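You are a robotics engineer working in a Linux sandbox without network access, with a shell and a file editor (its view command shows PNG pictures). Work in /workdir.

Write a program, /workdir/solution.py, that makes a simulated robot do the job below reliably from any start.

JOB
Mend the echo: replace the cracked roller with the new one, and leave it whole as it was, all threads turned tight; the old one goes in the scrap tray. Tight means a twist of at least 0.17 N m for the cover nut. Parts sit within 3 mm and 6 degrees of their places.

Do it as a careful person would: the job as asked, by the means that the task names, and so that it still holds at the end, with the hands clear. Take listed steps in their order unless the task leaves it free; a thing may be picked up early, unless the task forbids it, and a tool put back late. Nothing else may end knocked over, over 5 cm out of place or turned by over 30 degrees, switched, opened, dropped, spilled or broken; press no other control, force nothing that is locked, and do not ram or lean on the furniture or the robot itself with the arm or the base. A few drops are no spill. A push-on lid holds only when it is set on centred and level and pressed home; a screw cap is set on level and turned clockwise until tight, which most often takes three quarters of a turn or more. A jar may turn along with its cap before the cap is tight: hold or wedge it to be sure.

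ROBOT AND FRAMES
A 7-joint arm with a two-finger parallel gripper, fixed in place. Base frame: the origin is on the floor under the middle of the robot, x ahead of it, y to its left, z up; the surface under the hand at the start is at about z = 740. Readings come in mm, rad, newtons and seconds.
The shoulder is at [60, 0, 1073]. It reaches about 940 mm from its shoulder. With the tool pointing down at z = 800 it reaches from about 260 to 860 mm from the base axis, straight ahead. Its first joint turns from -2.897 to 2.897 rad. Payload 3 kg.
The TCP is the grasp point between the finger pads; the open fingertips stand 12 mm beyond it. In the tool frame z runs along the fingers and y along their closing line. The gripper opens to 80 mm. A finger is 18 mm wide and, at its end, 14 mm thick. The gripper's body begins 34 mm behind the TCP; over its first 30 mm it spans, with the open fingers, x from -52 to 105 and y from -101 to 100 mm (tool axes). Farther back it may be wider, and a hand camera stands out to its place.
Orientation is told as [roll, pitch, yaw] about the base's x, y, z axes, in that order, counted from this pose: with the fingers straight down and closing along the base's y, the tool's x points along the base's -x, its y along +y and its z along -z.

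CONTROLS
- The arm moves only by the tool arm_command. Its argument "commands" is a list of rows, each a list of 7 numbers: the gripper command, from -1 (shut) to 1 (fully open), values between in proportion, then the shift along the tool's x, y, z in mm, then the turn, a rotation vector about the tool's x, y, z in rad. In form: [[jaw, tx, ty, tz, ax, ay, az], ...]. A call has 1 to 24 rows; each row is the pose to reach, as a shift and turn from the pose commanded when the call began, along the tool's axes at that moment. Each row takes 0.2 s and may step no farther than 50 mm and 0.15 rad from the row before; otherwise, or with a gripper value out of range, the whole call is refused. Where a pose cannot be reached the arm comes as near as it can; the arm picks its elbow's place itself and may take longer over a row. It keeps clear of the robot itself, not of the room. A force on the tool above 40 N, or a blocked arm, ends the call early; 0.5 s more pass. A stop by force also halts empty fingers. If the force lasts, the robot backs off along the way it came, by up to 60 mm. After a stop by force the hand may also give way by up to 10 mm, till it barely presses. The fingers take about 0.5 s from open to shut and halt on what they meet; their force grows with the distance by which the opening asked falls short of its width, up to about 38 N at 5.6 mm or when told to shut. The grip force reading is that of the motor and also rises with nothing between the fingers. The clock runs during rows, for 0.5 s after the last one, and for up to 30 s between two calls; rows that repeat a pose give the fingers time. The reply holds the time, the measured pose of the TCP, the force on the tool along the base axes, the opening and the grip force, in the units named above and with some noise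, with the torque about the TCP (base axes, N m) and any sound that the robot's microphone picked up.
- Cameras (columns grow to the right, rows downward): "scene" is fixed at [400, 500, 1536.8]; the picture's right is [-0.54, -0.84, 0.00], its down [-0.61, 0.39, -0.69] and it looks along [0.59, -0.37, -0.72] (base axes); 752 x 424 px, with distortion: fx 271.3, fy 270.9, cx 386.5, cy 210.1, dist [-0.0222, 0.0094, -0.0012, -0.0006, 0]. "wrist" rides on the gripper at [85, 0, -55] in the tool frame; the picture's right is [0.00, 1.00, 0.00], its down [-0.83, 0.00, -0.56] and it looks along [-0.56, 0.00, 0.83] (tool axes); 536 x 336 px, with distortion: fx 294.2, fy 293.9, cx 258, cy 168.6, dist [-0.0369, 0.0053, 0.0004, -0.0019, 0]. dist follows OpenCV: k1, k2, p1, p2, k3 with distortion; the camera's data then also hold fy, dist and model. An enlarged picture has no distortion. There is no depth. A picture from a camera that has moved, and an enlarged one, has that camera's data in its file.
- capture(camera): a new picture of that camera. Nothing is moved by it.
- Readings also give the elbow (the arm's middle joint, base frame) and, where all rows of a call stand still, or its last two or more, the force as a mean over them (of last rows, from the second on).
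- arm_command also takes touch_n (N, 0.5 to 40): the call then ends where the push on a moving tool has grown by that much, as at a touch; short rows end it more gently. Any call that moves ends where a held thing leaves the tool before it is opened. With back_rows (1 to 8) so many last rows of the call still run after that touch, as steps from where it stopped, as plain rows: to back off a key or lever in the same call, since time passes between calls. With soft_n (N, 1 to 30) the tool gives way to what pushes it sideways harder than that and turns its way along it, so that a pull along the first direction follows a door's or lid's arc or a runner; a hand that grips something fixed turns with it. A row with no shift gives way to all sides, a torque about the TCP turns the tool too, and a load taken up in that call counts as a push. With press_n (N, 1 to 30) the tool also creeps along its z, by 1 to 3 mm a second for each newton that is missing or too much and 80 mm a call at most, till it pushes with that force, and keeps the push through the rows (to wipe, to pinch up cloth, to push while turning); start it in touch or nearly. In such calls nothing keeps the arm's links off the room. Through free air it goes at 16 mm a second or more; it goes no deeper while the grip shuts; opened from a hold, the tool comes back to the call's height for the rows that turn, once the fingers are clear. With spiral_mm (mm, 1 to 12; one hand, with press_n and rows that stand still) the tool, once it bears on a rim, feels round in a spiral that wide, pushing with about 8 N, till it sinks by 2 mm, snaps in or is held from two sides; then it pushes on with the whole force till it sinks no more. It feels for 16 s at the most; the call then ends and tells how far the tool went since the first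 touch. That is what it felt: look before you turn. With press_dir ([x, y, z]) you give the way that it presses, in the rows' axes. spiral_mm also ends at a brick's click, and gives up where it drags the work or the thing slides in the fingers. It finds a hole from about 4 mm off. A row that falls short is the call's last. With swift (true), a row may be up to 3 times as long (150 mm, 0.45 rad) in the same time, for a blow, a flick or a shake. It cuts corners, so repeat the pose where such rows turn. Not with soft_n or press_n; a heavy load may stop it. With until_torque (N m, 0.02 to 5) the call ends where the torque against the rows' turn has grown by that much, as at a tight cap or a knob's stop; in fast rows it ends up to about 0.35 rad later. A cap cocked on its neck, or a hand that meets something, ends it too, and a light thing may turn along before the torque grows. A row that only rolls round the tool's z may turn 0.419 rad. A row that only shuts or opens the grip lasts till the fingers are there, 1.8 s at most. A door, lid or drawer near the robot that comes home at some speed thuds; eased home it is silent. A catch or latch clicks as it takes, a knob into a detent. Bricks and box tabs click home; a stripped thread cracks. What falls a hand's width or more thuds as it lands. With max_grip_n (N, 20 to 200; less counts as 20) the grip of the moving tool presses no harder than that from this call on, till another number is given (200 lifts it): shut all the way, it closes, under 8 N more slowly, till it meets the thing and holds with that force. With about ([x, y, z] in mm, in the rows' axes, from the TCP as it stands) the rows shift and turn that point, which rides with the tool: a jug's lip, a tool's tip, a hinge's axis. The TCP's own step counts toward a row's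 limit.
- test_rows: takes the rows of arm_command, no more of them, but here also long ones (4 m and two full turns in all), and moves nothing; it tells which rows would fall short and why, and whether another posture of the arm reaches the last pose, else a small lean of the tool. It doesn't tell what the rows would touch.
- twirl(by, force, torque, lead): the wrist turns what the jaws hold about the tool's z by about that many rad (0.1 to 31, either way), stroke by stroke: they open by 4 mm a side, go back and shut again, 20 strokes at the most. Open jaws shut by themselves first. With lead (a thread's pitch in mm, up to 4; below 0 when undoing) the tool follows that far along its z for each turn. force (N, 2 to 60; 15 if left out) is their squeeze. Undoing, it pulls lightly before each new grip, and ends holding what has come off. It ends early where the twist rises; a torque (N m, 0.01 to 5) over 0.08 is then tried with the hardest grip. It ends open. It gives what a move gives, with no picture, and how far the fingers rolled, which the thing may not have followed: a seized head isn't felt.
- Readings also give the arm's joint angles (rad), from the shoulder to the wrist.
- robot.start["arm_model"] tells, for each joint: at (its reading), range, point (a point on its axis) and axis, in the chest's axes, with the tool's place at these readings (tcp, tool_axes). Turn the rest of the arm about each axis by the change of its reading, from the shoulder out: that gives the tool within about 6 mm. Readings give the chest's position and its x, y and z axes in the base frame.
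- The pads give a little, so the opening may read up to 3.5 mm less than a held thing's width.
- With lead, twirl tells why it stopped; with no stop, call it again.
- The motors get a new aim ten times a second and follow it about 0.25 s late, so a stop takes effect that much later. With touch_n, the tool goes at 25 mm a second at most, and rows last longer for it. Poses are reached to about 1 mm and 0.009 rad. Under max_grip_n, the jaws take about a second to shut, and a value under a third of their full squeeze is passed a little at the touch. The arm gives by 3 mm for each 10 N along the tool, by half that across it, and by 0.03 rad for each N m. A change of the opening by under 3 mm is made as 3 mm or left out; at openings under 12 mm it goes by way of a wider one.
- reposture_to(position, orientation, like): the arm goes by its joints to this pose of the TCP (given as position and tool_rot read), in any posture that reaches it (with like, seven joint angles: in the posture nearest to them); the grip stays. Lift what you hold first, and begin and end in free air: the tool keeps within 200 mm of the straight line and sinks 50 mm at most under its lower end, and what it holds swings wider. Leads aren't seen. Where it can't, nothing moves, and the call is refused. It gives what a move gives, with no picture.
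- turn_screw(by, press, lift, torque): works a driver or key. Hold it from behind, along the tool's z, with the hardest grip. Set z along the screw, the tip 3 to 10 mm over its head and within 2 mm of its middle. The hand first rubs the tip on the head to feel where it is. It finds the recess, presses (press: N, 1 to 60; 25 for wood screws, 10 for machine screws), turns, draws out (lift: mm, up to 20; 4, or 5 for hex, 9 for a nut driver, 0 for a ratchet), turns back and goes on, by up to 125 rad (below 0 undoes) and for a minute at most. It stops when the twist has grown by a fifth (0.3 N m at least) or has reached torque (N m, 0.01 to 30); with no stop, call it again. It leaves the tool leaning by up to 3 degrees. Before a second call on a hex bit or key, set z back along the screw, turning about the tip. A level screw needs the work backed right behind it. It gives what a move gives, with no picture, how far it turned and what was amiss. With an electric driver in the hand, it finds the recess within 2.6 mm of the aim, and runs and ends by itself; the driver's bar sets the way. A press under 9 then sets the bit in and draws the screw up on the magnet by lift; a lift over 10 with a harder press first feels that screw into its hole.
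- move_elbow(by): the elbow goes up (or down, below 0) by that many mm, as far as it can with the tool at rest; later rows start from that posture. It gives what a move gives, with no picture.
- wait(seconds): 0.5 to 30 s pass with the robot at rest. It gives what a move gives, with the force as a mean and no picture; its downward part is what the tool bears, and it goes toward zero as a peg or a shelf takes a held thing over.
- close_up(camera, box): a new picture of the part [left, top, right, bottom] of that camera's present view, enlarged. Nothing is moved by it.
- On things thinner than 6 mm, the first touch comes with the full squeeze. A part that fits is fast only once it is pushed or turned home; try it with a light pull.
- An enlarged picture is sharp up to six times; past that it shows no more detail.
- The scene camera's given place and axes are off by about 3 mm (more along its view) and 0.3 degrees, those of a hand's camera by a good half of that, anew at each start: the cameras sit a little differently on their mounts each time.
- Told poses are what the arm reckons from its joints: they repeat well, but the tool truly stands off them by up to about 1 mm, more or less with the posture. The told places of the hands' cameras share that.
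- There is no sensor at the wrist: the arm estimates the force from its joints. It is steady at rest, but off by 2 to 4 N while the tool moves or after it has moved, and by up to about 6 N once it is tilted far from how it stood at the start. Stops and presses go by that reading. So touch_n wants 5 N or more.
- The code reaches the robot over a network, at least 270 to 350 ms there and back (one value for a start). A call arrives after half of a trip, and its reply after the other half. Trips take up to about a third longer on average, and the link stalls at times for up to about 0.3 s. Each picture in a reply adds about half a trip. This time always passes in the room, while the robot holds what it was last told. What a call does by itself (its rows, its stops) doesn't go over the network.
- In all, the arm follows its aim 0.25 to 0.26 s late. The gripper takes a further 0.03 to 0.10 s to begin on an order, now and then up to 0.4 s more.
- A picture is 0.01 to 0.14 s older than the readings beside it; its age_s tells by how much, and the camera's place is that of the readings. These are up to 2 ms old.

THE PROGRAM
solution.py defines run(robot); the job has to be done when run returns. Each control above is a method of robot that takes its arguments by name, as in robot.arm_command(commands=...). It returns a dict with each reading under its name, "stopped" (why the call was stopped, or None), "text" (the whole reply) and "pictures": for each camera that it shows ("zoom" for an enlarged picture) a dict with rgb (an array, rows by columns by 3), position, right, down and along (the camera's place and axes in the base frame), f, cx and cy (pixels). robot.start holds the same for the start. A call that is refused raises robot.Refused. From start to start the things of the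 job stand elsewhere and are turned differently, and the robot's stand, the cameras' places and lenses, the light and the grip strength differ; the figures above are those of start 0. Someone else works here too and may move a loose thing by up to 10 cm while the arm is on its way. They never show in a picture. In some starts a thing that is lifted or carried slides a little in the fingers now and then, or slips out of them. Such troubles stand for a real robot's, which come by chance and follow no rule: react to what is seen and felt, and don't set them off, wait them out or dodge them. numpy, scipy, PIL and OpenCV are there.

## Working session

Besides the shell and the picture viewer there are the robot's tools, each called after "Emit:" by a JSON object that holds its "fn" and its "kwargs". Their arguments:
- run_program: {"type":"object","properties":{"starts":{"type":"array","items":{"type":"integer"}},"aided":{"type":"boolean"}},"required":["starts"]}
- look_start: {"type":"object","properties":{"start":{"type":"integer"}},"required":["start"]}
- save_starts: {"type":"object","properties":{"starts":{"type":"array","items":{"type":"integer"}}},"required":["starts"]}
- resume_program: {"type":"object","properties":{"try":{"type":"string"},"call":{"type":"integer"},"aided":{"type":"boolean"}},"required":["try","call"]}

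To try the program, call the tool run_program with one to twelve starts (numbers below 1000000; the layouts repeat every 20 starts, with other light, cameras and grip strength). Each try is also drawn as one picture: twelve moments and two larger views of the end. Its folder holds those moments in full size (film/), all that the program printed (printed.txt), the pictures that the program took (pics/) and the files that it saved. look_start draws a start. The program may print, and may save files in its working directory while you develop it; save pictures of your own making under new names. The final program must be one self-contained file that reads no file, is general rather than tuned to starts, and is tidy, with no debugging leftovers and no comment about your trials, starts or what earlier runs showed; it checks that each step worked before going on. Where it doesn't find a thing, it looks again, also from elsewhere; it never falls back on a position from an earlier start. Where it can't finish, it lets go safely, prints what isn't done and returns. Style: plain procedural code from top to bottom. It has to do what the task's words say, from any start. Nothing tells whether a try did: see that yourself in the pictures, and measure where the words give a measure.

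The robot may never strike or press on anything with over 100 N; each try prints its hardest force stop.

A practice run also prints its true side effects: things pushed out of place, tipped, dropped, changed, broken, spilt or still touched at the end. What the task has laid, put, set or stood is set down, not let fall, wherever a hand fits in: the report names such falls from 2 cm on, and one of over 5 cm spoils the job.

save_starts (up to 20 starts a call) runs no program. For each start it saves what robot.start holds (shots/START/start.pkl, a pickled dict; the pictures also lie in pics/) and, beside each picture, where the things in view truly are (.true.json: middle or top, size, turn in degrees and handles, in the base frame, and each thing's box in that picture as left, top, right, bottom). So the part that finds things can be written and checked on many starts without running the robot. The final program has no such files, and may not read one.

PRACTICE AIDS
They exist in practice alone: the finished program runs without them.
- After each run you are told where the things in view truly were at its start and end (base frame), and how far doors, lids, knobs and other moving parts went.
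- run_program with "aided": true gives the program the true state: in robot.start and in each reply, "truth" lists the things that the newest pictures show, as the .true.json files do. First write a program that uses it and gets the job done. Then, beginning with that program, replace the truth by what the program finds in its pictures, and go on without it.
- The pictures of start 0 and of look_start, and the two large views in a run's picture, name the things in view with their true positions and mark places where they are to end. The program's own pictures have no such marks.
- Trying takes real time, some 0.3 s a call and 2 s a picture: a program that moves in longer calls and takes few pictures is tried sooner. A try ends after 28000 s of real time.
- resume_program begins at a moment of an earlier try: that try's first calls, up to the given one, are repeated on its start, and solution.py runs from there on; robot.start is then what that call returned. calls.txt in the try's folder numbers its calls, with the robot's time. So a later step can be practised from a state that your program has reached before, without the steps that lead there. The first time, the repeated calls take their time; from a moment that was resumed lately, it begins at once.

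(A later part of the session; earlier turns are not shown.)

```bash
cd /workdir && cat src/d_plan.py; cat dev/build.sh; ls dev; cat dev/hook.py 2>/dev/null; cat dev/t29.py; cat dev/lib.py
```

```text
# ---------------------------------------------------------------- what stands on the table

def seated_axes():
    """The axes of a fitted part. The cover's x points the way in which the hand faces while it holds it."""
    return turn_z(S.echo[2] + S.cover_side)


def new_item(name, part, place, spot=None, worn=False):
    """A part of the job, as fitted. place is where on the echo it belongs, spot where on the deck it waits."""
    return SimpleNamespace(name=name, part=part, place=place, spot=spot, worn=worn, lost=False, fast=True,
                           middle=on_echo(place, part.seat), axes=seated_axes(), strokes=THREAD_STROKES, misses=[])


def surface_of(part, step):
    """Points on a part in its own frame."""
    if part is COVER:
        return np.vstack([block((-80, 80), (-25, 25), (10, 10), step), block((-110, 110), (-12, 12), (10, 10), step),
                          block((-80, 80), (-25, -25), (-10, 8), step), block((-80, 80), (25, 25), (-10, 8), step)])
    radius, angle, z = block((0, part.radius / step), (0, 2 * np.pi * part.radius / step),
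                             (-part.height / 2 / step, part.height / 2 / step), 1.0).T * step
    skin = (radius == radius.max()) | (abs(z) == z.max())
    radius[(part is NUT) & (z < -2.6)] *= 0.6
    return np.stack([radius * np.cos(angle / part.radius), radius * np.sin(angle / part.radius), z], -1)[skin]


ECHO_POINTS = np.vstack([block((x - dx, x + dx), (y - dy, y + dy), (z, z), 1.3) for x, y, dx, dy, z in FIXTURES])
TAPE_POINTS = polyline(np.array(TAPE_LOOP, float), 1.0, 0, 812.0)[0]
TRAY_POINTS = block((-49, 49), (-49, 49), (TABLE_Z, TABLE_Z), 1.3)
TRAY_POINTS[:, 2] += np.where(abs(TRAY_POINTS[:, :2]).max(-1) > 45, 26, 4)


def height_map(but=None, tape=True):
    """The height of the table and of the known things on it, leaving out one part."""
    points = np.vstack([placed(ECHO_POINTS, S.echo), placed(TRAY_POINTS, S.tray)] + [placed(TAPE_POINTS, S.echo)] * tape
                       + [item.middle + surface_of(item.part, 1.3) @ item.axes.T for item in S.items
                          if item is not but and item is not S.held and not item.lost])
    ground = np.full((1001, 1001), TABLE_Z, np.float32)
    np.maximum.at(ground, map_cells(ground, points), points[:, 2])
    return ground


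def widened(ground, margin):
    size = 2 * round(margin / 2) + 1
    return cv2.dilate(ground, cv2.getStructuringElement(cv2.MORPH_ELLIPSE, (size, size)))


def map_strangers():
    """The height to allow for whatever else stands on the table; the leaflets rise away from their feet."""
    strange = cv2.resize(np.uint8(S.room == 0), (1001, 1001)) & (widened(height_map(), 14) == TABLE_Z)
    rise = cv2.resize(np.minimum(3 * S.clutter_depth, 120), (1001, 1001))
    S.strangers = TABLE_Z + 52 * cv2.morphologyEx(strange, cv2.MORPH_OPEN, np.ones((7, 7), np.uint8)) + rise


def headroom(ground, origins, offsets):
    """How far the lowest of some points is over the ground, for each of many origins."""
    points = origins[..., None, :] + offsets
    return (points[..., 2] - map_value(ground, points)).min(-1)


# ---------------------------------------------------------------- room for the hand

HAND_BODY = np.vstack([block((-52, 105), (-101, 101), (-34, -34), 8.0), block((-70, -70), (-70, 70), (-240, -70), 14.0)])
HAND_BULK = block((-52, 105), (-101, 101), (-34, -34), 25.0)


def finger_points(opening):
    finger = np.vstack([block((-9, 9), (0, thickness), (z, z), 4.0)
                        for z, thickness in ((12, 14), (0, 16), (-12, 20), (-24, 24))]) + (0, opening / 2, 0)
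    return np.vstack([finger, finger * (1, -1, 1)])


def wrist_turn(yaw, point):
    """A tool yaw counted from the arm's direction, within the last joint's range."""
    return wrap(yaw - azimuth(np.asarray(point).T) - 0.785) + 0.785


def posture_cost(tcps, yaw, pitch):
    """How awkward a pose is for the arm: stretched, with a straight wrist or near the last joint's stop."""
    x, _, z = tool_axes(yaw, pitch).T
    outward = unit(at_height(tcps - at_height(SHOULDER, 0.0), 0.0))
    for _ in range(3):
        side = unit(outward - (outward @ z)[:, None] * z)
        span = tcps - 207 * z - 88 * side - at_height(SHOULDER, SHOULDER_Z)
        length = np.linalg.norm(span, axis=-1, keepdims=True)
        level = unit(at_height(span, 0.0))
        slope = np.arcsin(span[:, 2:] / length) - np.arccos(np.clip((length ** 2 + 47500) / (786 * length), -1, 1))
        outward = np.cos(slope + 0.21) * level + np.sin(slope + 0.21) * UP
    bend = np.arccos(outward @ z)
    turn = wrap(np.arctan2(np.cross(side, x) @ z, -side @ x) - 0.785) + 0.785
    beyond = (length[:, 0] > 705) | (np.maximum(abs(turn - 0.785), abs(wrist_turn(yaw, tcps) - 0.785)) > 2.45)
    return RULED_OUT * beyond + 30 * np.maximum(0, 0.3 - bend) + 1.5 * abs(turn - 0.4)


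def clearance_maps(item):
    """For the fingers, the ground without a part at growing margins; last, the ground for the hand's body."""
    ground = height_map(but=item)
    return [height_map(item, tape=False), *(widened(ground, margin) for margin in (2, 5, 10)), widened(height_map(), 7)]


def hand_cost(maps, tcps, yaw, pitch, opening):
    """How bad it is to have the hand at each of these places."""
    axes = tool_axes(yaw, pitch)
    body_room = headroom(maps[-1], tcps, HAND_BODY @ axes.T)
    cost = RULED_OUT * (body_room < 2) + 0.7 * np.maximum(0, 14 - body_room) + posture_cost(tcps, yaw, pitch)
    fingers, bulk = finger_points(opening) @ axes.T, HAND_BULK @ axes.T
    for ground, penalty in zip(maps, (RULED_OUT, 50, 12, 3)):
        cost += penalty * (headroom(ground, tcps, fingers) < 1)
    if pitch:
        cost += 40 * (headroom(S.strangers, tcps, bulk) < -20)
    return cost + 60 * map_value(S.clutter, tcps[:, None] + bulk).mean(-1)


def tilt_cost(tilt):
    """How bad it is to let go of a part so far from upright: it rights itself, lies down or stands on its head."""
    return np.interp(abs(tilt), (0, 0.5, 0.7, 1.9, 2.1, np.pi), (0, 15, 50, 70, 130, 150))


def levelling_pitch(part, axes_in_tool):
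    """The tool's pitch at which a held part stands upright. A roller does so on either face."""
    x, _, z = axes_in_tool[:, 2]
    pitch = np.arctan2(x, -z)
    return wrap(2 * pitch - 0.4) / 2 + 0.2 if part is ROLLER else pitch


def closing_lines(item):
    """The tool's yaws for gripping a part, each with the part's span between the fingers and the least it may shrink to."""
    part, axis = item.part, item.axes[:, 2]
    if part is COVER:
        return [(yaw_of(item.axes), part.width, part.width)]
    yaws = np.arange(0, 2 * np.pi, np.pi / 24) + (S.echo[2] if abs(axis[2]) > 0.97 else np.arctan2(axis[1], axis[0]))
    slants = [abs(axis @ heading(yaw + np.pi / 2)) for yaw in yaws]
    return [(yaw, part.width * np.sqrt(1 - slant ** 2) + part.height * slant, part.width if slant < 0.14 else part.height)
            for yaw, slant in zip(yaws, slants)]


def misses_near(item, middle):
    return [(yaw, pitch) for where, yaw, pitch in item.misses if np.linalg.norm(where - middle) < 8]


def choose_grasp(item):
    """The best way to take a part as it lies, so that it can be set down upright."""
    part, maps, options = item.part, clearance_maps(item), []
    grip = part.grip if abs(item.axes[2, 2]) > 0.9 else 3.0
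    aside, lift = np.reshape(np.meshgrid((-4.5, 0.0, 4.5), (0.0, 1.5, 3.0, 4.5, 6.0)), (2, -1))
    for yaw, span, width in closing_lines(item):
        tcps = item.middle + aside[:, None] * heading(yaw) + (grip + lift[:, None]) * UP
        for pitch in (0.0, 0.2, -0.2, 0.32, -0.32, -0.42, 0.45, 0.6, 0.75):
            level = levelling_pitch(part, tool_axes(yaw, pitch).T @ item.axes)
            left = level - np.clip(level, *LEAN_RANGE)
            tried = sum(abs(np.sin(yaw - a)) < 0.3 and abs(pitch - b) < 0.15 for a, b in misses_near(item, item.middle))
            cost = 12 * abs(pitch) + 1.5 * (span - width) + 30 * tried
            if width != part.width:
                cost += (95 + 90 * abs(item.axes[2, 2])) * (not item.worn)
            elif not item.worn:
                cost += 20 * (abs(level) > 0.1) + tilt_cost(left)
            for play in (10, 5):
                costs = cost + hand_cost(maps, tcps, yaw, pitch, span + play) + 3 * (lift + abs(aside) + 10 - play)
                options.append(SimpleNamespace(cost=costs.min(), offset=tcps[np.argmin(costs)] - item.middle, yaw=yaw,
                                               pitch=pitch, span=span, width=width, opening=span + play))
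    best = min(options, key=lambda option: option.cost)
    print('  grasp', item.name, round(best.cost, 1), best.offset.round(1), round(wrist_turn(best.yaw, item.middle), 2), best.pitch, round(best.span), best.width, round(best.opening))
    return best


def resting_tcps(spots, floor, yaw, pitch):
    """The TCPs at which the held part stands on a floor with its middle over the spots."""
    axes = tool_axes(yaw, pitch)
    lowest = (surface_of(S.held.part, 3.0) @ (axes @ S.held_axes).T)[:, 2].min()
    return at_height(spots, floor - lowest) - axes @ S.held_middle


def choose_place(spots, floor, spot_costs):
    """The best of some spots to stand the held part on, as upright as can be: cost, TCP, yaw and pitch."""
    item, maps, options = S.held, clearance_maps(S.held), []
    square = S.held_width == item.part.width
    level, yaws = levelling_pitch(item.part, S.held_axes) * square, S.tray[2] + np.arange(0, 2 * np.pi, np.pi / 12)
    grips = at_height(spots, floor + item.part.height / 2 + item.part.grip)
    taking = np.array([hand_cost(maps, grips, yaw, 0.0, item.part.width + 10) for yaw in yaws]) * (not item.worn)
    if item.part is not COVER:
        upright = square and LEAN_RANGE[0] <= level <= LEAN_RANGE[1]
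        taking[:] = taking.min(0) + (0 if upright else 0.5 * np.minimum(taking, 100).mean(0))
    for pitch in np.unique(np.clip(level, *np.multiply(LEAN_RANGE, [[1.0], [0.9], [0.75], [0.3]]).T)):
        for yaw, taking_costs in zip(yaws, taking):
            axes, tcps = tool_axes(yaw, pitch), resting_tcps(spots, floor, yaw, pitch)
            lowest = min((finger_points(0) @ axes[2]).min(), (HAND_BODY @ axes[2]).min() - 1.5)
            hover = np.clip(1.5 + floor - tcps[0, 2] - lowest, 0, 15)
            tcps += hover * UP
            outline = (S.held_middle + surface_of(item.part, 12.0) @ S.held_axes.T) @ axes.T
            costs = np.maximum(hand_cost(maps, tcps, yaw, pitch, S.opening + 10), taking_costs) + hover
            costs += spot_costs(tcps[:, None] + outline) + RULED_OUT * (headroom(maps[3], tcps, outline) < -3)
            costs += 5 * abs(wrist_turn(yaw, tcps) - wrist_turn(S.angles[2], S.position)) + tilt_cost(level - pitch)
            options.append((costs.min(), *tcps[np.argmin(costs)], yaw, pitch))
    cost, *tcp, yaw, pitch = min(options)
    print('  place', item.name, round(cost, 1), np.array(tcp), round(wrist_turn(yaw, tcp), 2), round(pitch, 2), round(level, 2))
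    return cost, np.array(tcp), yaw, pitch


def table_place():
    """Where and how the hand best stands the held part on the bare table."""
    spots = square_grid(S.position, 400, 16.0, TABLE_Z).reshape(-1, 3)
    spots = spots[(map_value(S.room, spots) > S.held.part.radius + 6) & (reach_of(spots) > 320)]

    others = [item.middle for item in S.items if item is not S.held and item.middle[2] < TABLE_Z + 20]

    def spot_costs(outlines):
        room = map_value(S.room, outlines).min(-1)
        crowding = sum(np.maximum(0, 120 - np.linalg.norm(outlines - other, axis=-1).min(-1)) for other in others)
        return (RULED_OUT * (room < 2) + 0.5 * np.maximum(0, 40 - room) + 0.12 * crowding
                + 0.05 * np.linalg.norm(outlines.mean(1) - S.position, axis=-1))

    return choose_place(spots, TABLE_Z, spot_costs)


def tray_place():
    """Where and how the hand best stands the held part in the tray."""
    spots = placed(square_grid((0, 0), 18, 6.0, 0.0).reshape(-1, 3), S.tray)
    return choose_place(spots, TABLE_Z + 4, lambda _: 0.2 * np.linalg.norm(spots[:, :2] - S.tray[:2], axis=-1))


#!/bin/sh
cd /workdir; cat src/[a-z]_*.py > dev/core.py
if [ "$1" = final ]; then cp dev/core.py solution.py; else cat dev/core.py dev/hook.py | sed "s/^_DROP = .*/_DROP = ${1:-0.0}/" > solution.py; fi
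python3 -c "import ast;ast.parse(open('/workdir/solution.py').read())"; wc -l solution.py
b2.py
b3.py
base.py
build.sh
bundle.py
calls.py
core.py
core_v1.py
drops.py
fit_none.pkl
fit_none48.pkl
fit_tilt.pkl
held.py
hook.py
inhand.pkl
lg.sh
lib.py
loc
mkloc.py
mont.py
show1.py
sub.py
t1.py
t10.py
t11.py
t12.py
t13.py
t14.py
t15.py
t16.py
t17.py
t18.py
t19.py
t2.py
t20.py
t21.py
t22.py
t23.py
t24.py
t25.py
t26.py
t27.py
t28.py
t29.py
t3.py
t4.py
t5.py
t6.py
t7.py
t8.py
t9.py
vis.py


# ======== development hook ========
import pickle as _pickle, builtins as _b, sys as _sys, traceback as _tb
np.set_printoptions(precision=2, suppress=True, linewidth=200)
_LOG, _TXT = [], []
_DROP = 0.0
_RNG = np.random.default_rng()
def print(*a):
    _TXT.append(f"[{len(_LOG)} t={S.reply['time']}] " + ' '.join(str(x) for x in a))
class _Spy:
    def __init__(self, robot): self._r = robot; self.start = robot.start; self.Refused = robot.Refused
    def __getattr__(self, name):
        def call(**kw):
            f = _sys._getframe(1); stack = []
            while f and f.f_code.co_name != 'run': stack.append(f.f_code.co_name); f = f.f_back
            if name == 'arm_command' and 'carry' in stack and len(kw['commands']) > 3 and not hasattr(S.held, 'hit') and _RNG.random() < _DROP:
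                S.held.hit = 1
                rows = kw['commands']; k = int(_RNG.integers(0, len(rows) - 1)); j = jaw_for(S.opening + 9)
                kw = dict(kw, commands=rows[:k] + [[j] + q[1:] for q in rows[k:k + 2]] + [[j] + rows[k + 1][1:]] * 2 + [[-1] + rows[k + 1][1:]] * 6)
                kw['commands'] = kw['commands'][:24]
                print('   INJECT', S.held.name, k, len(rows))
                r = self._r.arm_command(**kw)
                if r['gripper_width'] > S.held_width - 4: r = self._r.arm_command(commands=[[-1, 0, 0, 0, 0, 0, 0]])
            else:
                r = getattr(self._r, name)(**kw)
            e = dict(name=name, kw=kw, reply=dict(r), stack=stack[::-1])
            if name in ('capture', 'close_up'):
                e['state'] = dict(position=S.position, axes=S.axes, opening=S.opening, mount=np.array(S.mount), echo=getattr(S, 'echo', None),
                    held=getattr(S.held, 'name', None), held_middle=getattr(S, 'held_middle', None), tray=getattr(S, 'tray', None), held_axes=getattr(S, 'held_axes', None),
                    items=[dict(vars(i), part=None, middle=np.array(i.middle)) for i in getattr(S, 'items', [])])
            _LOG.append(e)
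            if r.get('stopped') and 'as much as was asked' not in str(r['stopped']) or r.get('heard') or 'out of reach' in r.get('text', ''):
                print('   !!', '>'.join(stack[::-1][1:]), str(r.get('stopped'))[:110], r.get('heard'), r.get('position'), 'REACH' * ('out of reach' in r['text']))
            return r
        return call
_run = run
def run(robot):
    try:
        _run(_Spy(robot))
    except Exception:
        _TXT.append(_tb.format_exc())
    open('log.txt', 'w').write('\n'.join(_TXT) + '\n')
    _pickle.dump(dict(log=_LOG, start=robot.start), open('log.pkl', 'wb'))
    _b.print(_TXT[-1][-300:] if _TXT else '')
exec(open('/workdir/dev/t18.py').read().split("if __name__")[0])
L=[]
for arg in sys.argv[1:]:
    run,n=arg.split(':'); log=load(run); e=log[int(n)-1]; view=restore(e); part=PART[e['state']['held']]
    x,y,z=S.axes.T; middle, axes = S.position + S.axes @ S.held_middle, S.axes @ S.held_axes
    s,m,a=fit_pose([view], part, middle, axes, freedom_of([y, 7 * x, 7 * z], [0.3 * y]), 0.4)
    s0,m0,a0=fit_pose([view], part, middle, axes, freedom_of([0.7*y, 0.7 * x, 0.7 * z], [0.03 * y]), 0.4)
    print(arg,s,(m-middle)@S.axes,s0,(m0-middle)@S.axes)
    im=draw(view,part_outline(part,m,a,view)); draw(view,part_outline(part,m0,a0,view),im=im,col=(255,0,0)); L.append(im)
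save(L,2)
import sys,pickle,time,json,glob,numpy as np
exec(open('/workdir/dev/core.py').read())
sys.path.insert(0,'/workdir/dev'); from vis import grid as tile
np.set_printoptions(precision=2,suppress=True,linewidth=220)
def load(run): return pickle.load(open(f'/workdir/runs/{run}/log.pkl','rb'))['log']
def restore(e):
    s=e['state']; S.position,S.axes,S.opening,S.mount,S.echo=s['position'],s['axes'],s['opening'],s['mount'],s['echo']
    S.held_middle,S.held_axes=s.get('held_middle'),s['held_axes']
    return view_of(next(iter(e['reply']['pictures'].values())))
def pics(log,*names):
    return [(i,e) for i,e in enumerate(log) if 'state' in e and all(n in e['stack'] for n in names)]
def draw(view,outline,k=1,im=None,col=(0,255,0)):
    if im is None: im=cv2.resize((255*(view.rgb/255.)**.7).astype(np.uint8),None,fx=k,fy=k,interpolation=cv2.INTER_CUBIC if k>1 else cv2.INTER_AREA)
    if outline is not None:
        for p,w in zip(project(view,outline[0]),outline[3]):
            if w>0 and abs(p).max()<5000: cv2.circle(im,tuple(((p+.5)*k).astype(int)),1,col,-1)
    return im
def label(im,t): cv2.putText(im,str(t),(3,14),0,0.5,(255,255,0),1); return im
def save(L,cols,f='/workdir/pics/a.png'): cv2.imwrite(f,tile(L,cols)[:,:,::-1])
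def truth(e,name): return [t for t in e['reply'].get('truth',[]) if name in t['name']]
```

```bash
cd /workdir && cat runs/022_start105/log.txt | cut -c1-220 | head -150; ls runs | tail -30
```

```text
[14 t=27.8] calibrated [620.14 299.34  -0.79] [-2.72 -2.18  2.15 -0.   -0.    0.  ] 0.8671128107074569
[14 t=27.8] roller 0.8527897782525953 [510.14 151.84 747.  ]
[18 t=39.8]   locate cover nut [0.78] [533.37 351.38 843.5 ] [-0.13 -0.12  0.  ] tilt 0
[20 t=42.3]   aim cover nut 0.79 [-0.04 -0.    0.  ]
[21 t=42.3]   echo [-0.21  0.06 -0.06] 0.95 109
[62 t=139.4]   carry cover nut [874 874 874 886 888 888 888 888 885 872 859 859 847 829 829]
[65 t=146.9]   set down cover nut [-0.04  0.12  0.08]
[71 t=155.2]   locate cover nut [0.67 0.62 0.32 0.29 0.34 0.28 0.55 0.29 0.56 0.3 ] [607.17 350.97 809.53] [ 0.33 -0.28  0.  ] tilt 0
[75 t=173.5]   locate cover nut [0.78] [671.08 211.99 843.5 ] [-0.13 -0.05  0.  ] tilt 0
[77 t=176.0]   aim cover nut 0.73 [ 0.11 -0.39  0.  ]
[78 t=176.0]   echo [ 0.09 -0.13  0.04] 0.9 72
[115 t=265.0]   carry cover nut [873 873 873 888 888 888 885 872 859 859 838 838 835]
[118 t=272.4]   set down cover nut [-0.02  0.24  0.09]
[124 t=280.5]   locate cover nut [0.72] [676.78 281.89 809.51] [ 0.32 -0.28  0.  ] tilt 0
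[129 t=289.9]   locate head cover [0.79 0.74 0.49 0.47 0.43 0.41 0.68 0.68] [602.11 281.43 826.  ] [-0.25 -0.34  0.  ] tilt 0
[129 t=289.9]   grasp head cover 2.2 [0.  0.  5.5] 1.87 0.0 50 49.5 60
[131 t=305.3]   aim head cover 0.83 [-0.39  0.06  0.  ]
[131 t=305.3]   echo [-0.3  -0.38 -0.1 ] 0.87 120
[136 t=314.9]   place head cover 26.0 [681.53  56.95 756.1 ] 1.22 -0.0 -0.0
[136 t=314.9]   carry head cover [884 884 884 884 884 884 884 884 884 864 864 840]
[139 t=326.3]   set down head cover [ 0.77  0.25 -0.4 ]
[145 t=334.5]   locate head cover [0.69 0.64 0.36 0.27 0.33 0.23 0.57 0.58] [682.8   57.69 750.  ] [0.43 0.24 0.  ] tilt 0
[149 t=352.2]   locate roller cap [0.85] [627.66 255.71 825.  ] [ 0.01 -0.44  0.  ] tilt 0
[149 t=352.2]   grasp roller cap 1.2 [0. 0. 9.] -0.43 0.0 17 17.0 27
[152 t=356.5]   aim roller cap 0.83 [-0.33 -0.13  0.  ]
[153 t=356.5]   echo [ 0.19  0.15 -0.  ] 0.9 87
[158 t=364.2]    !! bring>grasp>rise>move>follow>send None pop [626.6, 255.3, 848.5] 
[158 t=365.6]   carry roller cap [852 852 850 843 827 827 827 827]
[161 t=371.7]   set down roller cap [0.56 0.12 0.49]
[167 t=379.6]   locate roller cap [0.83] [642.86 314.92 808.01] [ 0.29 -0.32  0.  ] tilt 0
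[171 t=387.3]   locate cracked roller [0.86] [627.4 255.4 811. ] [-0.25 -0.76  0.  ] tilt 0
[171 t=387.3]   worn 0.36
[174 t=391.9]   tray namespace(pose=array([835.73, 138.5 ,   0.79]), area=10737.0, whole=True) [839.79 133.72   0.79]
[174 t=391.9]   grasp cracked roller 8.9 [0.  0.  7.6] 0.35 0.0 30 30.4 40
[177 t=396.7]   aim cracked roller 0.88 [-0.08  0.19  0.  ]
[178 t=396.7]   echo [-0.08 -0.02  0.03] 0.77 85
[183 t=405.9]   place cracked roller 48.1 [831.5  134.27 758.4 ] 0.35 0.01 0.01
[183 t=405.9]   carry cracked roller [870 872 872 872 872 848 827 826 850 874 889 889]
[186 t=417.9]   set down cracked roller [0.3  0.33 0.2 ]
[192 t=426.1]   locate cracked roller [0.82] [832.   134.11 751.  ] [ 0.21 -0.47  0.  ] tilt 0
[192 t=426.1]   worn 0.51
[195 t=431.2]   tray namespace(pose=array([836.41, 138.84,   0.79]), area=10831.5, whole=True) [835.73 138.5    0.79]
[199 t=437.9]   locate new roller [0.98] [509.74 152.79 747.  ] [-0.4   0.95  0.  ] tilt 0
[199 t=437.9]   worn 0.05
[199 t=437.9]   grasp new roller 0.1 [0.  0.  7.6] 0.45 0.0 30 30.4 40
[202 t=443.9]   aim new roller 0.95 [-0.24 -0.01  0.  ]
[207 t=452.5]   carry new roller [769 791 815 827 827 828 852 852 852]
[209 t=455.4]   echo [ 0.13 -0.1  -0.  ] 0.81 60
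[210 t=455.4]   held new roller 0.84 [ 0.01  0.   -0.67  0.    0.   -0.  ] along -0.4 across [-0.31 -0.43]
[212 t=459.0]   over new roller [ 0.19 -0.12 -0.69] 0.0
[214 t=462.6]   touch [-0.11  0.38  0.21]
[220 t=470.8]   locate new roller [0.91] [627.77 255.81 811.  ] [0.37 0.09 0.  ] tilt 0
[220 t=470.8]   worn 0.06
[224 t=478.8]   locate roller cap [0.83] [642.8  314.91 808.01] [-0.06 -0.01  0.  ] tilt 0
[224 t=478.8]   grasp roller cap 10.1 [0. 0. 9.] 0.41 0.0 17 17.0 27
[227 t=484.6]   aim roller cap 0.83 [0.21 0.38 0.  ]
[232 t=493.7]   carry roller cap [843 850 853 853]
[234 t=495.6]   echo [ 0.01 -0.18 -0.03] 0.9 60
[235 t=495.6]   held roller cap 0.61 [ 3.58  0.   -3.43 -0.    0.12 -0.  ] along -4.9 across [-0.36 -0.48]
[237 t=499.3]   over roller cap [-0.83 -0.64  0.15] -0.1211694491884374
[238 t=500.5]   touch [-0.23  0.16 10.35]
[239 t=500.5]    !! bring>fit>slide_on>send stopped in row 4: it sank and bears again, or is held from two sides; the commanded pose is now the measured o snap [627.2, 255.7, 832.8] 
[239 t=505.9]   spiral [-2.23 -1.84  1.95]
[246 t=514.8]   locate roller cap [0.94] [627.43 255.63 825.  ] [0.05 0.11 0.  ] tilt 0
[250 t=522.0]   locate head cover [0.7  0.64 0.38 0.27 0.35 0.26 0.58 0.58] [682.74  57.38 750.  ] [-0.06 -0.31  0.  ] tilt 0
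[250 t=522.0]   grasp head cover 1.2 [0.  0.  5.5] 1.21 0.0 50 49.5 60
[253 t=537.0]   aim head cover 0.69 [ 0.15 -0.62  0.  ]
[258 t=546.0]   carry head cover [839 863 863 883 883 883 883 883 883 883 883 883]
[260 t=550.3]   held head cover 0.33 [-0.79  0.    2.63  0.    0.01 -0.  ] along 2.1 across [0.97 1.4 ]
[262 t=554.3]   over head cover [0.58 0.39 0.37] 0.0
[264 t=557.5]   touch [-0.42 -0.01 -2.23]
[271 t=567.8]   locate head cover [0.79 0.74 0.46 0.42 0.47 0.4  0.68 0.68] [602.51 281.11 826.  ] [ 0.37 -0.1   0.  ] tilt 0
[275 t=584.8]   locate cover nut [0.65 0.59 0.32 0.29 0.33 0.26 0.55 0.29 0.55 0.29] [607.24 350.47 809.53] [ 0.07 -0.5   0.  ] tilt 0
[275 t=584.8]   grasp cover nut 9.4 [0.  0.  8.5] 0.47 0.0 23 23.0 33
[278 t=601.8]   aim cover nut 0.66 [0.16 0.11 0.  ]
[283 t=610.8]   carry cover nut [859 859 859 872 884 888 888 888 888 886 874 874 874]
[285 t=614.7]   echo [0.61 0.04 0.08] 0.85 70
[286 t=614.7]   held cover nut 0.53 [-5.47  0.    3.65  0.   -0.04  0.  ] along 6.6 across [-0.18 -0.22]
[288 t=618.4]   over cover nut [-0.04 -0.22 -0.79] 0.048098929577053376
[290 t=621.2]   touch [ 0.16 -0.12  2.51]
[291 t=621.2]    !! bring>fit>slide_on>send stopped in row 4: it sank and bears again, or is held from two sides; the commanded pose is now the measured o None [542.2, 338.4, 851.7] 
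[291 t=635.0]   spiral [ 3.86 -9.42 -8.89]
[292 t=635.0]    !! bring>fit>tighten>stroke>send stopped in row 9: the force on the tool passed its limit at 40 N (the readings are from after the stop); the c None [535.7, 337.5, 851.5] 
[295 t=640.8]    !! bring>fit>tighten>stroke>send stopped in row 5: the force on the tool passed its limit at 40 N (the readings are from after the stop); the c None [534.8, 344.1, 859.6] 
[298 t=645.4]    !! bring>fit>tighten>stroke>send stopped in row 5: the held thing left the tool; the commanded pose is now the measured one None [533.6, 340.3, 855.2] 
[301 t=650.9]    !! bring>fit>tighten>stroke>send stopped in row 8: the force on the tool passed its limit at 40 N (the readings are from after the stop); the c None [530.0, 339.4, 855.8] 
[304 t=656.4]    !! bring>fit>tighten>stroke>send stopped in row 9: the force on the tool passed its limit at 40 N (the readings are from after the stop); the c None [526.1, 339.6, 856.2] 
[307 t=662.8]    !! bring>fit>tighten>stroke>send stopped in row 9: the force on the tool passed its limit at 40 N (the readings are from after the stop); the c None [521.4, 341.4, 857.0] 
[310 t=672.5] Trying again: the fingers missed the cover nut
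[316 t=682.9]   locate cover nut [0.16 0.34 0.22 0.24 0.18 0.21 0.32 0.59 0.26 0.35] [508.58 328.63 813.37] [-16.67 -12.17 -30.13] tilt 90
[316 t=682.9]   grasp cover nut 95.1 [-4.5 -0.1  3. ] -0.61 0.0 25 23.0 35
[319 t=697.0]   aim cover nut 0.74 [ 0.11 -0.26  0.  ]
[322 t=702.6] Trying again: the fingers met something on their way down
[328 t=712.0]   locate cover nut [0.73] [508.79 328.64 813.37] [0.1  0.27 0.  ] tilt 90
[328 t=712.0]   grasp cover nut 125.8 [0. 0. 3.] -0.23 0.0 27 15.0 37
[331 t=716.8]   aim cover nut 0.71 [0.25 0.45 0.  ]
[334 t=722.5] Trying again: the fingers met something on their way down
[340 t=731.2]   locate cover nut [0.67 0.6  0.26 0.45 0.29 0.29 0.59 0.37 0.6  0.37] [508.77 328.79 813.37] [-0.27 -0.3   0.  ] tilt 90
[340 t=731.2]   grasp cover nut 140.1 [-3.9 -2.2  4.5] -0.11 -0.32 27 15.0 37
[343 t=747.4]   aim cover nut 0.67 [0.41 0.33 0.  ]
[346 t=756.2] Trying again: the fingers met something on their way down
[353 t=766.2]   locate cover nut [0.72] [508.87 328.63 813.37] [-0.3  -0.48  0.  ] tilt 90
[353 t=766.2]   grasp cover nut 142.6 [-4.4 -1.1  4.5] 2.77 0.2 27 15.0 37
[357 t=776.9]   aim cover nut 0.28 [-1.19  4.21  0.  ]
[357 t=776.9] Trying again: the cover nut is not where it was
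[363 t=787.9]   locate cover nut [0.68 0.65 0.46 0.22 0.23 0.25 0.61 0.38 0.61 0.4 ] [509.05 328.08 813.37] [ 0.18 -0.56  0.  ] tilt 90
[363 t=787.9]   grasp cover nut 126.5 [-4.5  0.2  4.5] -0.68 -0.2 25 23.0 35
[366 t=803.8]   aim cover nut 0.76 [0.07 0.63 0.  ]
[369 t=812.2] Trying again: the fingers met something on their way down
[376 t=822.7]   locate cover nut [0.26 0.53 0.77 0.34 0.24 0.29 0.71 0.47 0.47 0.71] [507.94 339.36 813.65] [-1.18 10.65  0.28] tilt 90
[376 t=822.7]   grasp cover nut 59.5 [0. 0. 3.] -0.61 -0.2 25 23.0 35
[379 t=838.6]   aim cover nut 0.81 [ 0.23 -0.19  0.  ]
[382 t=846.7] Trying again: the fingers met something on their way down
[389 t=857.1]   locate cover nut [0.79] [508.08 339.04 813.65] [-0.08 -0.13  0.  ] tilt 90
[389 t=857.1]   grasp cover nut 69.4 [-4.5 -0.   4.5] -0.64 -0.42 25 23.0 35
[392 t=861.7]   aim cover nut 0.75 [-0.34 -0.06  0.  ]
[395 t=870.3] Trying again: the fingers met something on their way down
[403 t=882.2]   locate cover nut [0.79] [508.23 338.93 813.65] [ 0.49 -0.06  0.  ] tilt 90
[403 t=882.2]   grasp cover nut 84.3 [-4.5 -0.   3. ] -0.64 0.0 25 23.0 35
[406 t=886.5]   aim cover nut 0.79 [-0.38  0.06  0.  ]
[409 t=892.4] Trying again: the fingers met something on their way down
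[415 t=902.7]   locate cover nut [0.77] [508.2  338.64 813.65] [ 0.34 -0.34  0.  ] tilt 90
[415 t=902.7]   grasp cover nut 102.1 [-4.5  0.1  3. ] -0.66 -0.2 25 23.0 35
[418 t=907.4]   aim cover nut 0.73 [0.03 0.3  0.  ]
[421 t=916.0] Trying again: the fingers met something on their way down
[428 t=926.8]   locate cover nut [0.81] [508.23 338.81 813.65] [ 0.   -0.13  0.  ] tilt 90
[428 t=926.8]   grasp cover nut 99.3 [-4.5 -0.   4.5] -0.64 -0.42 25 23.0 35
[431 t=931.6]   aim cover nut 0.73 [-0.11  0.17  0.  ]
[434 t=940.8] Trying again: the fingers met something on their way down
[442 t=952.6]   locate cover nut [0.81] [508.27 338.73 813.65] [ 0.15 -0.25  0.  ] tilt 90
[453 t=977.2]   echo [-9.24  1.19  3.54] 0.83 116
[453 t=977.2]   search cover nut [508.12 338.98 802.  ] | 0.46 [508. 339. 814.] 0.0 | 0.33 [535. 342. 850.] -0.7 | 0.31 [514. 342. 843.] 0.0 | 0.30 [520. 315. 814.] 0.0 | 0.29 [484. 324. 810.] -1.0
[457 t=1012.8]   locate cover nut [0.76 0.76 0.27 0.52 0.27 0.27 0.69 0.45 0.69 0.45] [508.15 338.95 813.65] [ 0.03 -0.03  0.  ] tilt 90
[461 t=1030.0]   locate cover nut [0.09 0.33 0.18 0.22 0.19 0.17 0.3  0.34 0.25 0.23] [519.49 334.52 840.38] [-15.63  -7.46  -9.16] tilt 97
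[465 t=1047.2]   locate cover nut [0.2  0.66 0.5  0.25 0.31 0.29 0.59 0.43 0.44 0.59] [508.01 338.89 813.65] [ -6.11  -3.1  -28.97] tilt 90
[469 t=1064.4]   locate cover nut [0.2  0.27 0.24 0.17 0.15 0.26 0.29 0.28 0.28 0.3 ] [508.11 336.84 816.31] [-12.01  21.86   2.66] tilt 89
[473 t=1081.8]   locate cover nut [0.23 0.3  0.2  0.19 0.3  0.23 0.3  0.3  0.27 0.27] [480.39 316.65 813.65] [-3.73 -7.33  4.15] tilt 90
[483 t=1113.8]   search cover nut [348.62 218.32 740.  ] | 0.28 [298. 317. 752.] 0.0 | 0.26 [310. 299. 752.] 0.0 | 0.26 [469. 308. 754.] -0.7 | 0.23 [469. 317. 811.] 0.7 | 0.22 [328. 308. 752.] 0.0
[487 t=1149.4]   locate cover nut [0.1  0.26 0.24 0.17 0.15 0.17 0.22 0.19 0.3  0.3 ] [314.27 306.73 754.59] [ 16.66 -10.6    2.94] tilt 118
[491 t=1166.7]   locate cover nut [0.25 0.23 0.24 0.15 0.14 0.22 0.3  0.29 0.27 0.31] [314.08 306.73 753.56] [4.46 7.4  1.91] tilt 116
[501 t=1199.2]   search cover nut [323.88 416.79 740.  ] | 0.32 [318. 309. 754.] -0.7 | 0.28 [444. 447. 754.] -0.7 | 0.23 [429. 327. 750.] 0.7 | 0.23 [402. 396. 754.] -0.7 | 0.22 [444. 423. 750.] 0.7
[505 t=1234.2]   locate cover nut [0.13 0.23 0.25 0.25 0.16 0.16 0.34 0.34 0.26 0.23] [314.18 306.34 754.3 ] [-3.69 -2.45  0.76] tilt 115
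[509 t=1250.3]   locate cover nut [0.14 0.2  0.15 0.21 0.17 0.16 0.16 0.16 0.23 0.19] [460.64 457.26 753.  ] [16.76 10.47 -0.54] tilt 139
[519 t=1281.9]   search cover nut [532.86 140.52 740.  ] | 0.27 [632. 189. 812.] 0.7 | 0.26 [593. 189. 791.] -0.7 | 0.24 [632. 165. 752.] 0.0 | 0.24 [632. 213. 849.] -0.7 | 0.23 [551. 225. 791.] 0.7
[523 t=1315.7]   locate cover nut [-0.03  0.16  0.2   0.21  0.2   0.2   0.24  0.28  0.35  0.42] [613.78 185.29 812.7 ] [-18.09  -3.23   0.46] tilt 108
[527 t=1331.7]   locate cover nut [-0.    0.26  0.17  0.13  0.13  0.14  0.26  0.37  0.29  0.26] [606.63 207.55 810.52] [13.77 19.03 19.05] tilt 57
[537 t=1364.6]   search cover nut [483.38 537.45 740.  ] | 0.29 [456. 447. 754.] -0.7 | 0.27 [393. 567. 754.] -0.7 | 0.25 [480. 489. 752.] 0.0 | 0.25 [432. 534. 754.] -0.7 | 0.24 [426. 444. 754.] -0.7
[541 t=1398.9]   locate cover nut [0.12 0.17 0.16 0.15 0.16 0.2  0.19 0.17 0.21 0.15] [460.65 455.57 754.91] [4.27 8.13 1.37] tilt 136
[545 t=1415.9]   locate cover nut [0.08 0.18 0.17 0.22 0.12 0.17 0.17 0.13 0.2  0.22] [386.3  583.01 755.27] [-7.08 15.56  1.73] tilt 40
[556 t=1448.9]   echo [-0.08 -0.42 -0.08] 0.88 152
019_start50
019_start51
020_start37
020_start40
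020_start41
020_start42
020_start45
020_start48
020_start50
020_start52
021_start37
021_start40
021_start41
021_start42
021_start45
021_start48
021_start50
021_start52
022_start100
022_start101
022_start102
022_start103
022_start104
022_start105
022_start106
022_start107
022_start108
022_start109
022_start110
022_start111
```

```bash
cd /workdir && grep -h "held " runs/022_*/log.txt | cut -c1-200 | head -80; grep -h "touch\|spiral" runs/022_*/log.txt | grep -v '!!' | cut -c1-100 | head -100
```

```text
[208 t=440.3]   held new roller 0.89 [ 0.65  0.    0.32  0.   -0.   -0.  ] along -0.3 across [0.36 0.52]
[233 t=479.9]   held roller cap 0.74 [ 0.89  0.   -1.35  0.    0.01  0.  ] along -1.5 across [-0.34 -0.46]
[238 t=486.3]    !! bring>fit>slide_on>send stopped in row 4: it sank and bears again, or is held from two sides; the commanded pose is now the measured o snap [626.4, 291.9, 833.6] 
[258 t=529.4]   held head cover 0.36 [-0.69  0.    0.57  0.   -0.01 -0.  ] along 0.9 across [0.05 0.07]
[284 t=592.9]   held cover nut 0.72 [-0.29  0.   -0.07 -0.   -0.01  0.  ] along 0.2 across [-0.13 -0.19]
[353 t=741.9]   held cover nut 0.72 [-0.56  0.    1.    0.   -0.01 -0.  ] along 1.0 across [0.29 0.4 ]
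[237 t=533.6]   held new roller 0.85 [ 0.03  0.   -0.1  -0.   -0.01 -0.  ] along -0.1 across [-0.04 -0.05]
[262 t=572.1]   held roller cap 0.62 [ 0.17  0.   -0.36 -0.   -0.01 -0.  ] along -0.4 across [-0.11 -0.15]
[267 t=578.7]    !! bring>fit>slide_on>send stopped in row 4: it sank and bears again, or is held from two sides; the commanded pose is now the measured o snap [649.0, 223.8, 833.2] 
[287 t=625.9]   held head cover 0.31 [-0.43  0.    0.32  0.   -0.01 -0.  ] along 0.5 across [0.01 0.01]
[313 t=686.7]   held cover nut 0.67 [-0.16  0.    0.42  0.    0.01  0.  ] along 0.4 across [0.15 0.19]
[382 t=825.9]   held cover nut 0.73 [-0.32  0.    0.14 -0.   -0.02 -0.  ] along 0.3 across [-0.05 -0.06]
[229 t=504.6]   held new roller 0.85 [-0.11  0.   -0.06 -0.   -0.   -0.  ] along 0.1 across [-0.07 -0.09]
[254 t=555.8]   held roller cap 0.68 [ 0.68  0.   -1.02  0.    0.   -0.  ] along -1.2 across [-0.24 -0.31]
[259 t=562.8]    !! bring>fit>slide_on>send stopped in row 4: it sank and bears again, or is held from two sides; the commanded pose is now the measured o snap [632.2, 114.7, 833.4] 
[280 t=610.9]   held head cover 0.28 [-0.33  0.    0.94  0.    0.01  0.  ] along 0.8 across [0.33 0.44]
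[306 t=674.9]   held cover nut 0.7 [-1.1   0.   -0.07 -0.    0.01  0.  ] along 0.8 across [-0.44 -0.58]
[375 t=829.9]   held cover nut 0.76 [ 0.93  0.   -1.15 -0.   -0.   -0.  ] along -1.4 across [-0.22 -0.29]
[214 t=468.5]   held new roller 0.88 [-1.71  0.   -0.19 -0.    0.   -0.  ] along 1.2 across [-0.72 -0.94]
[218 t=473.8]    !! bring>fit>slide_on>send stopped in row 4: it sank and bears again, or is held from two sides; the commanded pose is now the measured o None [534.2, 88.5, 818.5] 
[240 t=511.1]   held roller cap 0.75 [-0.09  0.   -1.43 -0.    0.01 -0.  ] along -0.8 across [-0.73 -0.94]
[244 t=516.0]    !! bring>fit>slide_on>send stopped in row 4: it sank and bears again, or is held from two sides; the commanded pose is now the measured o snap [535.0, 89.6, 833.1] 
[265 t=564.0]   held head cover 0.33 [-0.71  0.    0.97  0.    0.    0.  ] along 1.1 across [0.22 0.31]
[291 t=617.0]   held cover nut 0.74 [ 1.04  0.    0.18  0.    0.   -0.  ] along -0.7 across [0.46 0.62]
[360 t=759.5]   held cover nut 0.73 [ 0.14  0.    0.07 -0.   -0.02 -0.  ] along -0.1 across [0.09 0.11]
[212 t=460.9]   held new roller 0.84 [-0.23  0.   -0.51 -0.    0.    0.  ] along -0.1 across [-0.32 -0.44]
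[237 t=501.0]   held roller cap 0.7 [ 0.17  0.   -0.63  0.   -0.   -0.  ] along -0.5 across [-0.24 -0.33]
[242 t=508.1]    !! bring>fit>slide_on>send stopped in row 4: it sank and bears again, or is held from two sides; the commanded pose is now the measured o snap [591.8, 24.6, 833.4] 
[263 t=561.6]   held head cover 0.32 [ 0.38  0.   -0.04 -0.    0.    0.  ] along -0.3 across [0.11 0.15]
[267 t=566.7]    !! bring>fit>slide_on>send stopped in row 4: it sank and bears again, or is held from two sides; the commanded pose is now the measured o None [568.7, 52.6, 832.3] 
[289 t=629.3]   held cover nut 0.79 [ 1.42  0.   -0.75  0.    0.01 -0.  ] along -1.6 across [0.13 0.18]
[356 t=767.4]    !! bring>fit>carry>follow>send stopped in row 10: the held thing left the tool; the commanded pose is now the measured one None [641.1, 30.0, 863.6] 
[399 t=901.8]    !! bring>fit>set_aside>set_down>carry>follow>send stopped in row 11: the held thing left the tool; the commanded pose is now the measured one None [627.0, 356.2, 835.5] 
[428 t=1001.4]   held cover nut 0.74 [ 0.71  0.   -0.34  0.    0.    0.  ] along -0.8 across [0.09 0.12]
[210 t=455.4]   held new roller 0.84 [ 0.01  0.   -0.67  0.    0.   -0.  ] along -0.4 across [-0.31 -0.43]
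[235 t=495.6]   held roller cap 0.61 [ 3.58  0.   -3.43 -0.    0.12 -0.  ] along -4.9 across [-0.36 -0.48]
[239 t=500.5]    !! bring>fit>slide_on>send stopped in row 4: it sank and bears again, or is held from two sides; the commanded pose is now the measured o snap [627.2, 255.7, 832.8] 
[260 t=550.3]   held head cover 0.33 [-0.79  0.    2.63  0.    0.01 -0.  ] along 2.1 across [0.97 1.4 ]
[286 t=614.7]   held cover nut 0.53 [-5.47  0.    3.65  0.   -0.04  0.  ] along 6.6 across [-0.18 -0.22]
[291 t=621.2]    !! bring>fit>slide_on>send stopped in row 4: it sank and bears again, or is held from two sides; the commanded pose is now the measured o None [542.2, 338.4, 851.7] 
[298 t=645.4]    !! bring>fit>tighten>stroke>send stopped in row 5: the held thing left the tool; the commanded pose is now the measured one None [533.6, 340.3, 855.2] 
[206 t=438.8]   held new roller 0.89 [-0.02  0.   -0.18 -0.   -0.   -0.  ] along -0.1 across [-0.1  -0.13]
[231 t=477.6]   held roller cap 0.71 [ 0.39  0.   -2.08 -0.    0.   -0.  ] along -1.6 across [-0.86 -1.1 ]
[236 t=484.5]    !! bring>fit>slide_on>send stopped in row 4: it sank and bears again, or is held from two sides; the commanded pose is now the measured o snap [571.4, 368.2, 832.9] 
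[257 t=531.0]   held head cover 0.35 [-1.25  0.    6.59 -0.    0.01  0.  ] along 4.9 across [2.7  3.69]
[281 t=590.8]    !! bring>fit>carry>follow>send stopped in row 9: the held thing left the tool; the commanded pose is now the measured one None [480.3, 410.5, 869.6] 
[309 t=677.8]   held cover nut 0.67 [ 1.29  0.   -0.62 -0.    0.    0.  ] along -1.4 across [0.17 0.22]
[378 t=824.1]   held cover nut 0.76 [ 0.09  0.    0.44  0.   -0.02 -0.  ] along 0.2 across [0.24 0.32]
[216 t=476.6]   held new roller 0.87 [ 0.39  0.   -0.05  0.   -0.01 -0.  ] along -0.3 across [0.11 0.15]
[220 t=482.2]    !! bring>fit>slide_on>send stopped in row 4: it sank and bears again, or is held from two sides; the commanded pose is now the measured o None [474.5, 143.9, 818.7] 
[241 t=521.4]   held roller cap 0.73 [-0.28  0.   -0.89  0.    0.   -0.  ] along -0.3 across [-0.53 -0.71]
[246 t=528.2]    !! bring>fit>slide_on>send stopped in row 4: it sank and bears again, or is held from two sides; the commanded pose is now the measured o snap [473.4, 142.7, 833.4] 
[266 t=574.5]   held head cover 0.33 [-0.42  0.    0.33 -0.   -0.01 -0.  ] along 0.5 across [0.02 0.03]
[292 t=640.1]   held cover nut 0.78 [ 0.51  0.   -0.38 -0.   -0.    0.  ] along -0.6 across [-0. -0.]
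[361 t=792.9]   held cover nut 0.72 [ 0.4   0.    0.43 -0.   -0.01 -0.  ] along -0.1 across [0.35 0.47]
[212 t=456.5]   held new roller 0.88 [ 0.57  0.   -1.17  0.    0.   -0.  ] along -1.2 across [-0.36 -0.48]
[237 t=497.3]   held roller cap 0.7 [ 0.59  0.   -1.29 -0.    0.01  0.  ] along -1.3 across [-0.4  -0.52]
[242 t=504.0]    !! bring>fit>slide_on>send stopped in row 4: it sank and bears again, or is held from two sides; the commanded pose is now the measured o snap [656.6, 347.0, 833.7] 
[262 t=554.0]   held head cover 0.33 [-0.53  0.    0.87 -0.   -0.    0.  ] along 0.9 across [0.23 0.32]
[288 t=615.3]   held cover nut 0.71 [ 0.05  0.   -0.7  -0.    0.   -0.  ] along -0.5 across [-0.32 -0.42]
[357 t=764.1]   held cover nut 0.71 [ 1.67  0.   -1.48  0.   -0.    0.  ] along -2.2 across [-0.09 -0.12]
[231 t=494.6]   held new roller 0.86 [-0.2   0.   -0.19  0.   -0.    0.  ] along 0.1 across [-0.16 -0.22]
[256 t=534.2]   held roller cap 0.7 [ 0.48  0.   -0.61 -0.    0.01 -0.  ] along -0.7 across [-0.12 -0.17]
[261 t=540.9]    !! bring>fit>slide_on>send stopped in row 4: it sank and bears again, or is held from two sides; the commanded pose is now the measured o snap [536.8, 103.1, 833.0] 
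[281 t=589.7]   held head cover 0.32 [-1.02  0.    0.47 -0.   -0.01 -0.  ] along 1.1 across [-0.11 -0.15]
[285 t=595.3]    !! bring>fit>slide_on>send stopped in row 4: it sank and bears again, or is held from two sides; the commanded pose is now the measured o None [511.9, 127.4, 831.1] 
[307 t=659.2]   held cover nut 0.75 [ 0.99  0.   -0.55 -0.    0.   -0.  ] along -1.1 across [0.08 0.11]
[311 t=664.2]    !! bring>fit>slide_on>send stopped in row 4: it sank and bears again, or is held from two sides; the commanded pose is now the measured o None [437.4, 192.0, 856.9] 
[376 t=815.8]   held cover nut 0.73 [ 1.19  0.   -0.71 -0.    0.01  0.  ] along -1.4 across [0.08 0.11]
[229 t=522.0]   held new roller 0.88 [ 0.11  0.   -0.31  0.    0.   -0.  ] along -0.3 across [-0.11 -0.15]
[233 t=527.7]    !! bring>fit>slide_on>send stopped in row 4: it sank and bears again, or is held from two sides; the commanded pose is now the measured o None [569.1, 102.7, 819.5] 
[254 t=567.8]   held roller cap 0.56 [ 1.21  0.   -0.93 -0.    0.02  0.  ] along -1.5 across [-0.03 -0.04]
[259 t=575.0]    !! bring>fit>slide_on>send stopped in row 4: it sank and bears again, or is held from two sides; the commanded pose is now the measured o snap [568.9, 102.3, 833.6] 
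[279 t=620.0]   held head cover 0.34 [-0.35  0.    0.76 -0.    0.    0.  ] along 0.7 across [0.24 0.35]
[305 t=685.0]   held cover nut 0.74 [ 0.54  0.    0.07  0.    0.01 -0.  ] along -0.4 across [0.21 0.3 ]
[374 t=841.6]   held cover nut 0.77 [-1.18  0.    0.71  0.   -0.02  0.  ] along 1.4 across [-0.07 -0.1 ]
[211 t=473.4]   held new roller 0.88 [-0.46  0.   -0.04  0.   -0.   -0.  ] along 0.3 across [-0.18 -0.25]
[236 t=514.4]   held roller cap 0.68 [ 0.12  0.   -0.31 -0.   -0.    0.  ] along -0.3 across [-0.1  -0.14]
[241 t=521.2]    !! bring>fit>slide_on>send stopped in row 4: it sank and bears again, or is held from two sides; the commanded pose is now the measured o snap [504.5, 185.7, 833.4] 
[261 t=568.7]   held head cover 0.33 [ 0.29  0.    1.   -0.   -0.    0.  ] along 0.4 across [0.57 0.8 ]
[212 t=447.8]   touch [ 0.85  0.28 -0.26]
[237 t=486.3]   touch [ 0.33 -0.08  0.77]
[238 t=488.9]   spiral [ 0.43  0.12 -0.23]
[262 t=536.3]   touch [ 0.66 -0.28  0.57]
[288 t=599.1]   touch [0.28 0.11 0.21]
[357 t=748.3]   touch [-0.07  0.42  0.02]
[241 t=540.8]   touch [ 0.33 -0.31  0.03]
[266 t=578.7]   touch [0.94 0.16 0.68]
[267 t=580.5]   spiral [ 0.64 -0.04 -0.62]
[291 t=633.5]   touch [-0.03  0.19  0.2 ]
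[317 t=692.9]   touch [-0.05 -0.05  0.34]
[386 t=832.2]   touch [ 0.06 -0.11  0.24]
[233 t=512.4]   touch [-0.05  0.1   0.24]
[258 t=562.8]   touch [0.64 0.13 0.66]
[259 t=565.2]   spiral [ 0.44  0.33 -0.44]
[284 t=618.3]   touch [-0.03 -0.11 -0.02]
[310 t=681.5]   touch [0.08 0.16 0.62]
[379 t=836.4]   touch [ 0.29 -0.08  0.16]
[217 t=473.8]   touch [-0.2  -0.68 14.57]
[218 t=477.4]   spiral [-0.9  -1.08  0.07]
[243 t=516.0]   touch [0.17 0.12 5.17]
[244 t=518.2]   spiral [ 0.07  0.62 -0.33]
[269 t=570.8]   touch [-0.64 -0.13  0.14]
[295 t=623.1]   touch [-0.63  0.47 -0.09]
[364 t=765.8]   touch [-0.57  0.45  0.05]
[216 t=468.5]   touch [ 0.   -0.1   0.02]
[241 t=508.1]   touch [-0.14  0.26  0.71]
[242 t=512.7]   spiral [-0.24  0.86 -0.49]
[266 t=566.7]   touch [ 0.56  0.67 13.43]
[267 t=572.6]   spiral [-1.24  0.87  0.03]
[293 t=636.2]   touch [-0.59  0.33  0.23]
[432 t=1008.0]   touch [-0.29  0.04 -0.06]
[214 t=462.6]   touch [-0.11  0.38  0.21]
[238 t=500.5]   touch [-0.23  0.16 10.35]
[239 t=505.9]   spiral [-2.23 -1.84  1.95]
[264 t=557.5]   touch [-0.42 -0.01 -2.23]
[290 t=621.2]   touch [ 0.16 -0.12  2.51]
[291 t=635.0]   spiral [ 3.86 -9.42 -8.89]
[210 t=446.3]   touch [0.19 0.03 0.06]
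[235 t=484.5]   touch [ 0.02  0.03 -0.03]
[236 t=488.9]   spiral [-0.38  0.23 -1.23]
[261 t=537.5]   touch [ 0.43 -0.44 -3.59]
[313 t=684.0]   touch [-0.73 -0.67  0.09]
[382 t=830.3]   touch [-0.34 -0.34 -0.05]
[219 t=482.2]   touch [-0.44  0.19 14.33]
[220 t=488.8]   spiral [ 0.76  0.59 -0.07]
[245 t=528.2]   touch [-0.   -0.34  0.56]
[246 t=530.2]   spiral [ 0.5   0.06 -0.24]
[270 t=582.3]   touch [ 0.16 -0.18  0.49]
[296 t=646.7]   touch [0.29 0.78 0.33]
[365 t=799.4]   touch [ 0.04 -0.01 -0.39]
[216 t=463.9]   touch [ 0.38  0.3  -0.36]
[241 t=504.0]   touch [0.32 0.52 0.86]
[242 t=508.6]   spiral [ 0.22  0.82 -0.54]
[266 t=560.9]   touch [0.18 0.21 0.14]
[292 t=621.6]   touch [-0.23  0.    0.24]
[361 t=770.5]   touch [0.2  0.26 0.11]
[235 t=502.1]   touch [0.1  0.1  0.01]
[260 t=540.9]   touch [0.07 0.02 0.7 ]
[261 t=544.2]   spiral [ 0.37  0.02 -0.6 ]
[284 t=595.3]   touch [ 0.21  0.13 14.48]
[285 t=601.9]   spiral [ 2.01 -0.17  0.38]
[310 t=664.2]   touch [-0.77 -0.81  5.96]
[311 t=670.1]   spiral [ 0.13 -0.01 -0.34]
[380 t=822.3]   touch [-0.23  0.21  0.08]
[232 t=527.7]   touch [-0.06 -1.47 14.58]
[233 t=534.3]   spiral [0.64 0.33 0.38]
[258 t=575.0]   touch [ 0.4  -0.09  0.42]
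[259 t=577.3]   spiral [ 0.6  -0.29 -0.58]
[283 t=627.2]   touch [ 0.59 -0.31  0.42]
[309 t=691.9]   touch [-0.1  -0.06  0.08]
[378 t=848.5]   touch [ 0.04 -0.42  0.28]
[215 t=480.7]   touch [-0.44 -0.43  0.02]
[240 t=521.2]   touch [ 0.16 -0.02  0.57]
[241 t=523.8]   spiral [ 0.46 -0.22 -0.53]
[265 t=576.9]   touch [0.37 0.39 0.1 ]
[290 t=639.7]   touch [ 0.29 -0.5   4.96]
[291 t=643.8]   spiral [-0.51 -0.5  -0.54]
[360 t=785.8]   touch [-0.21 -0.29 -0.07]
```

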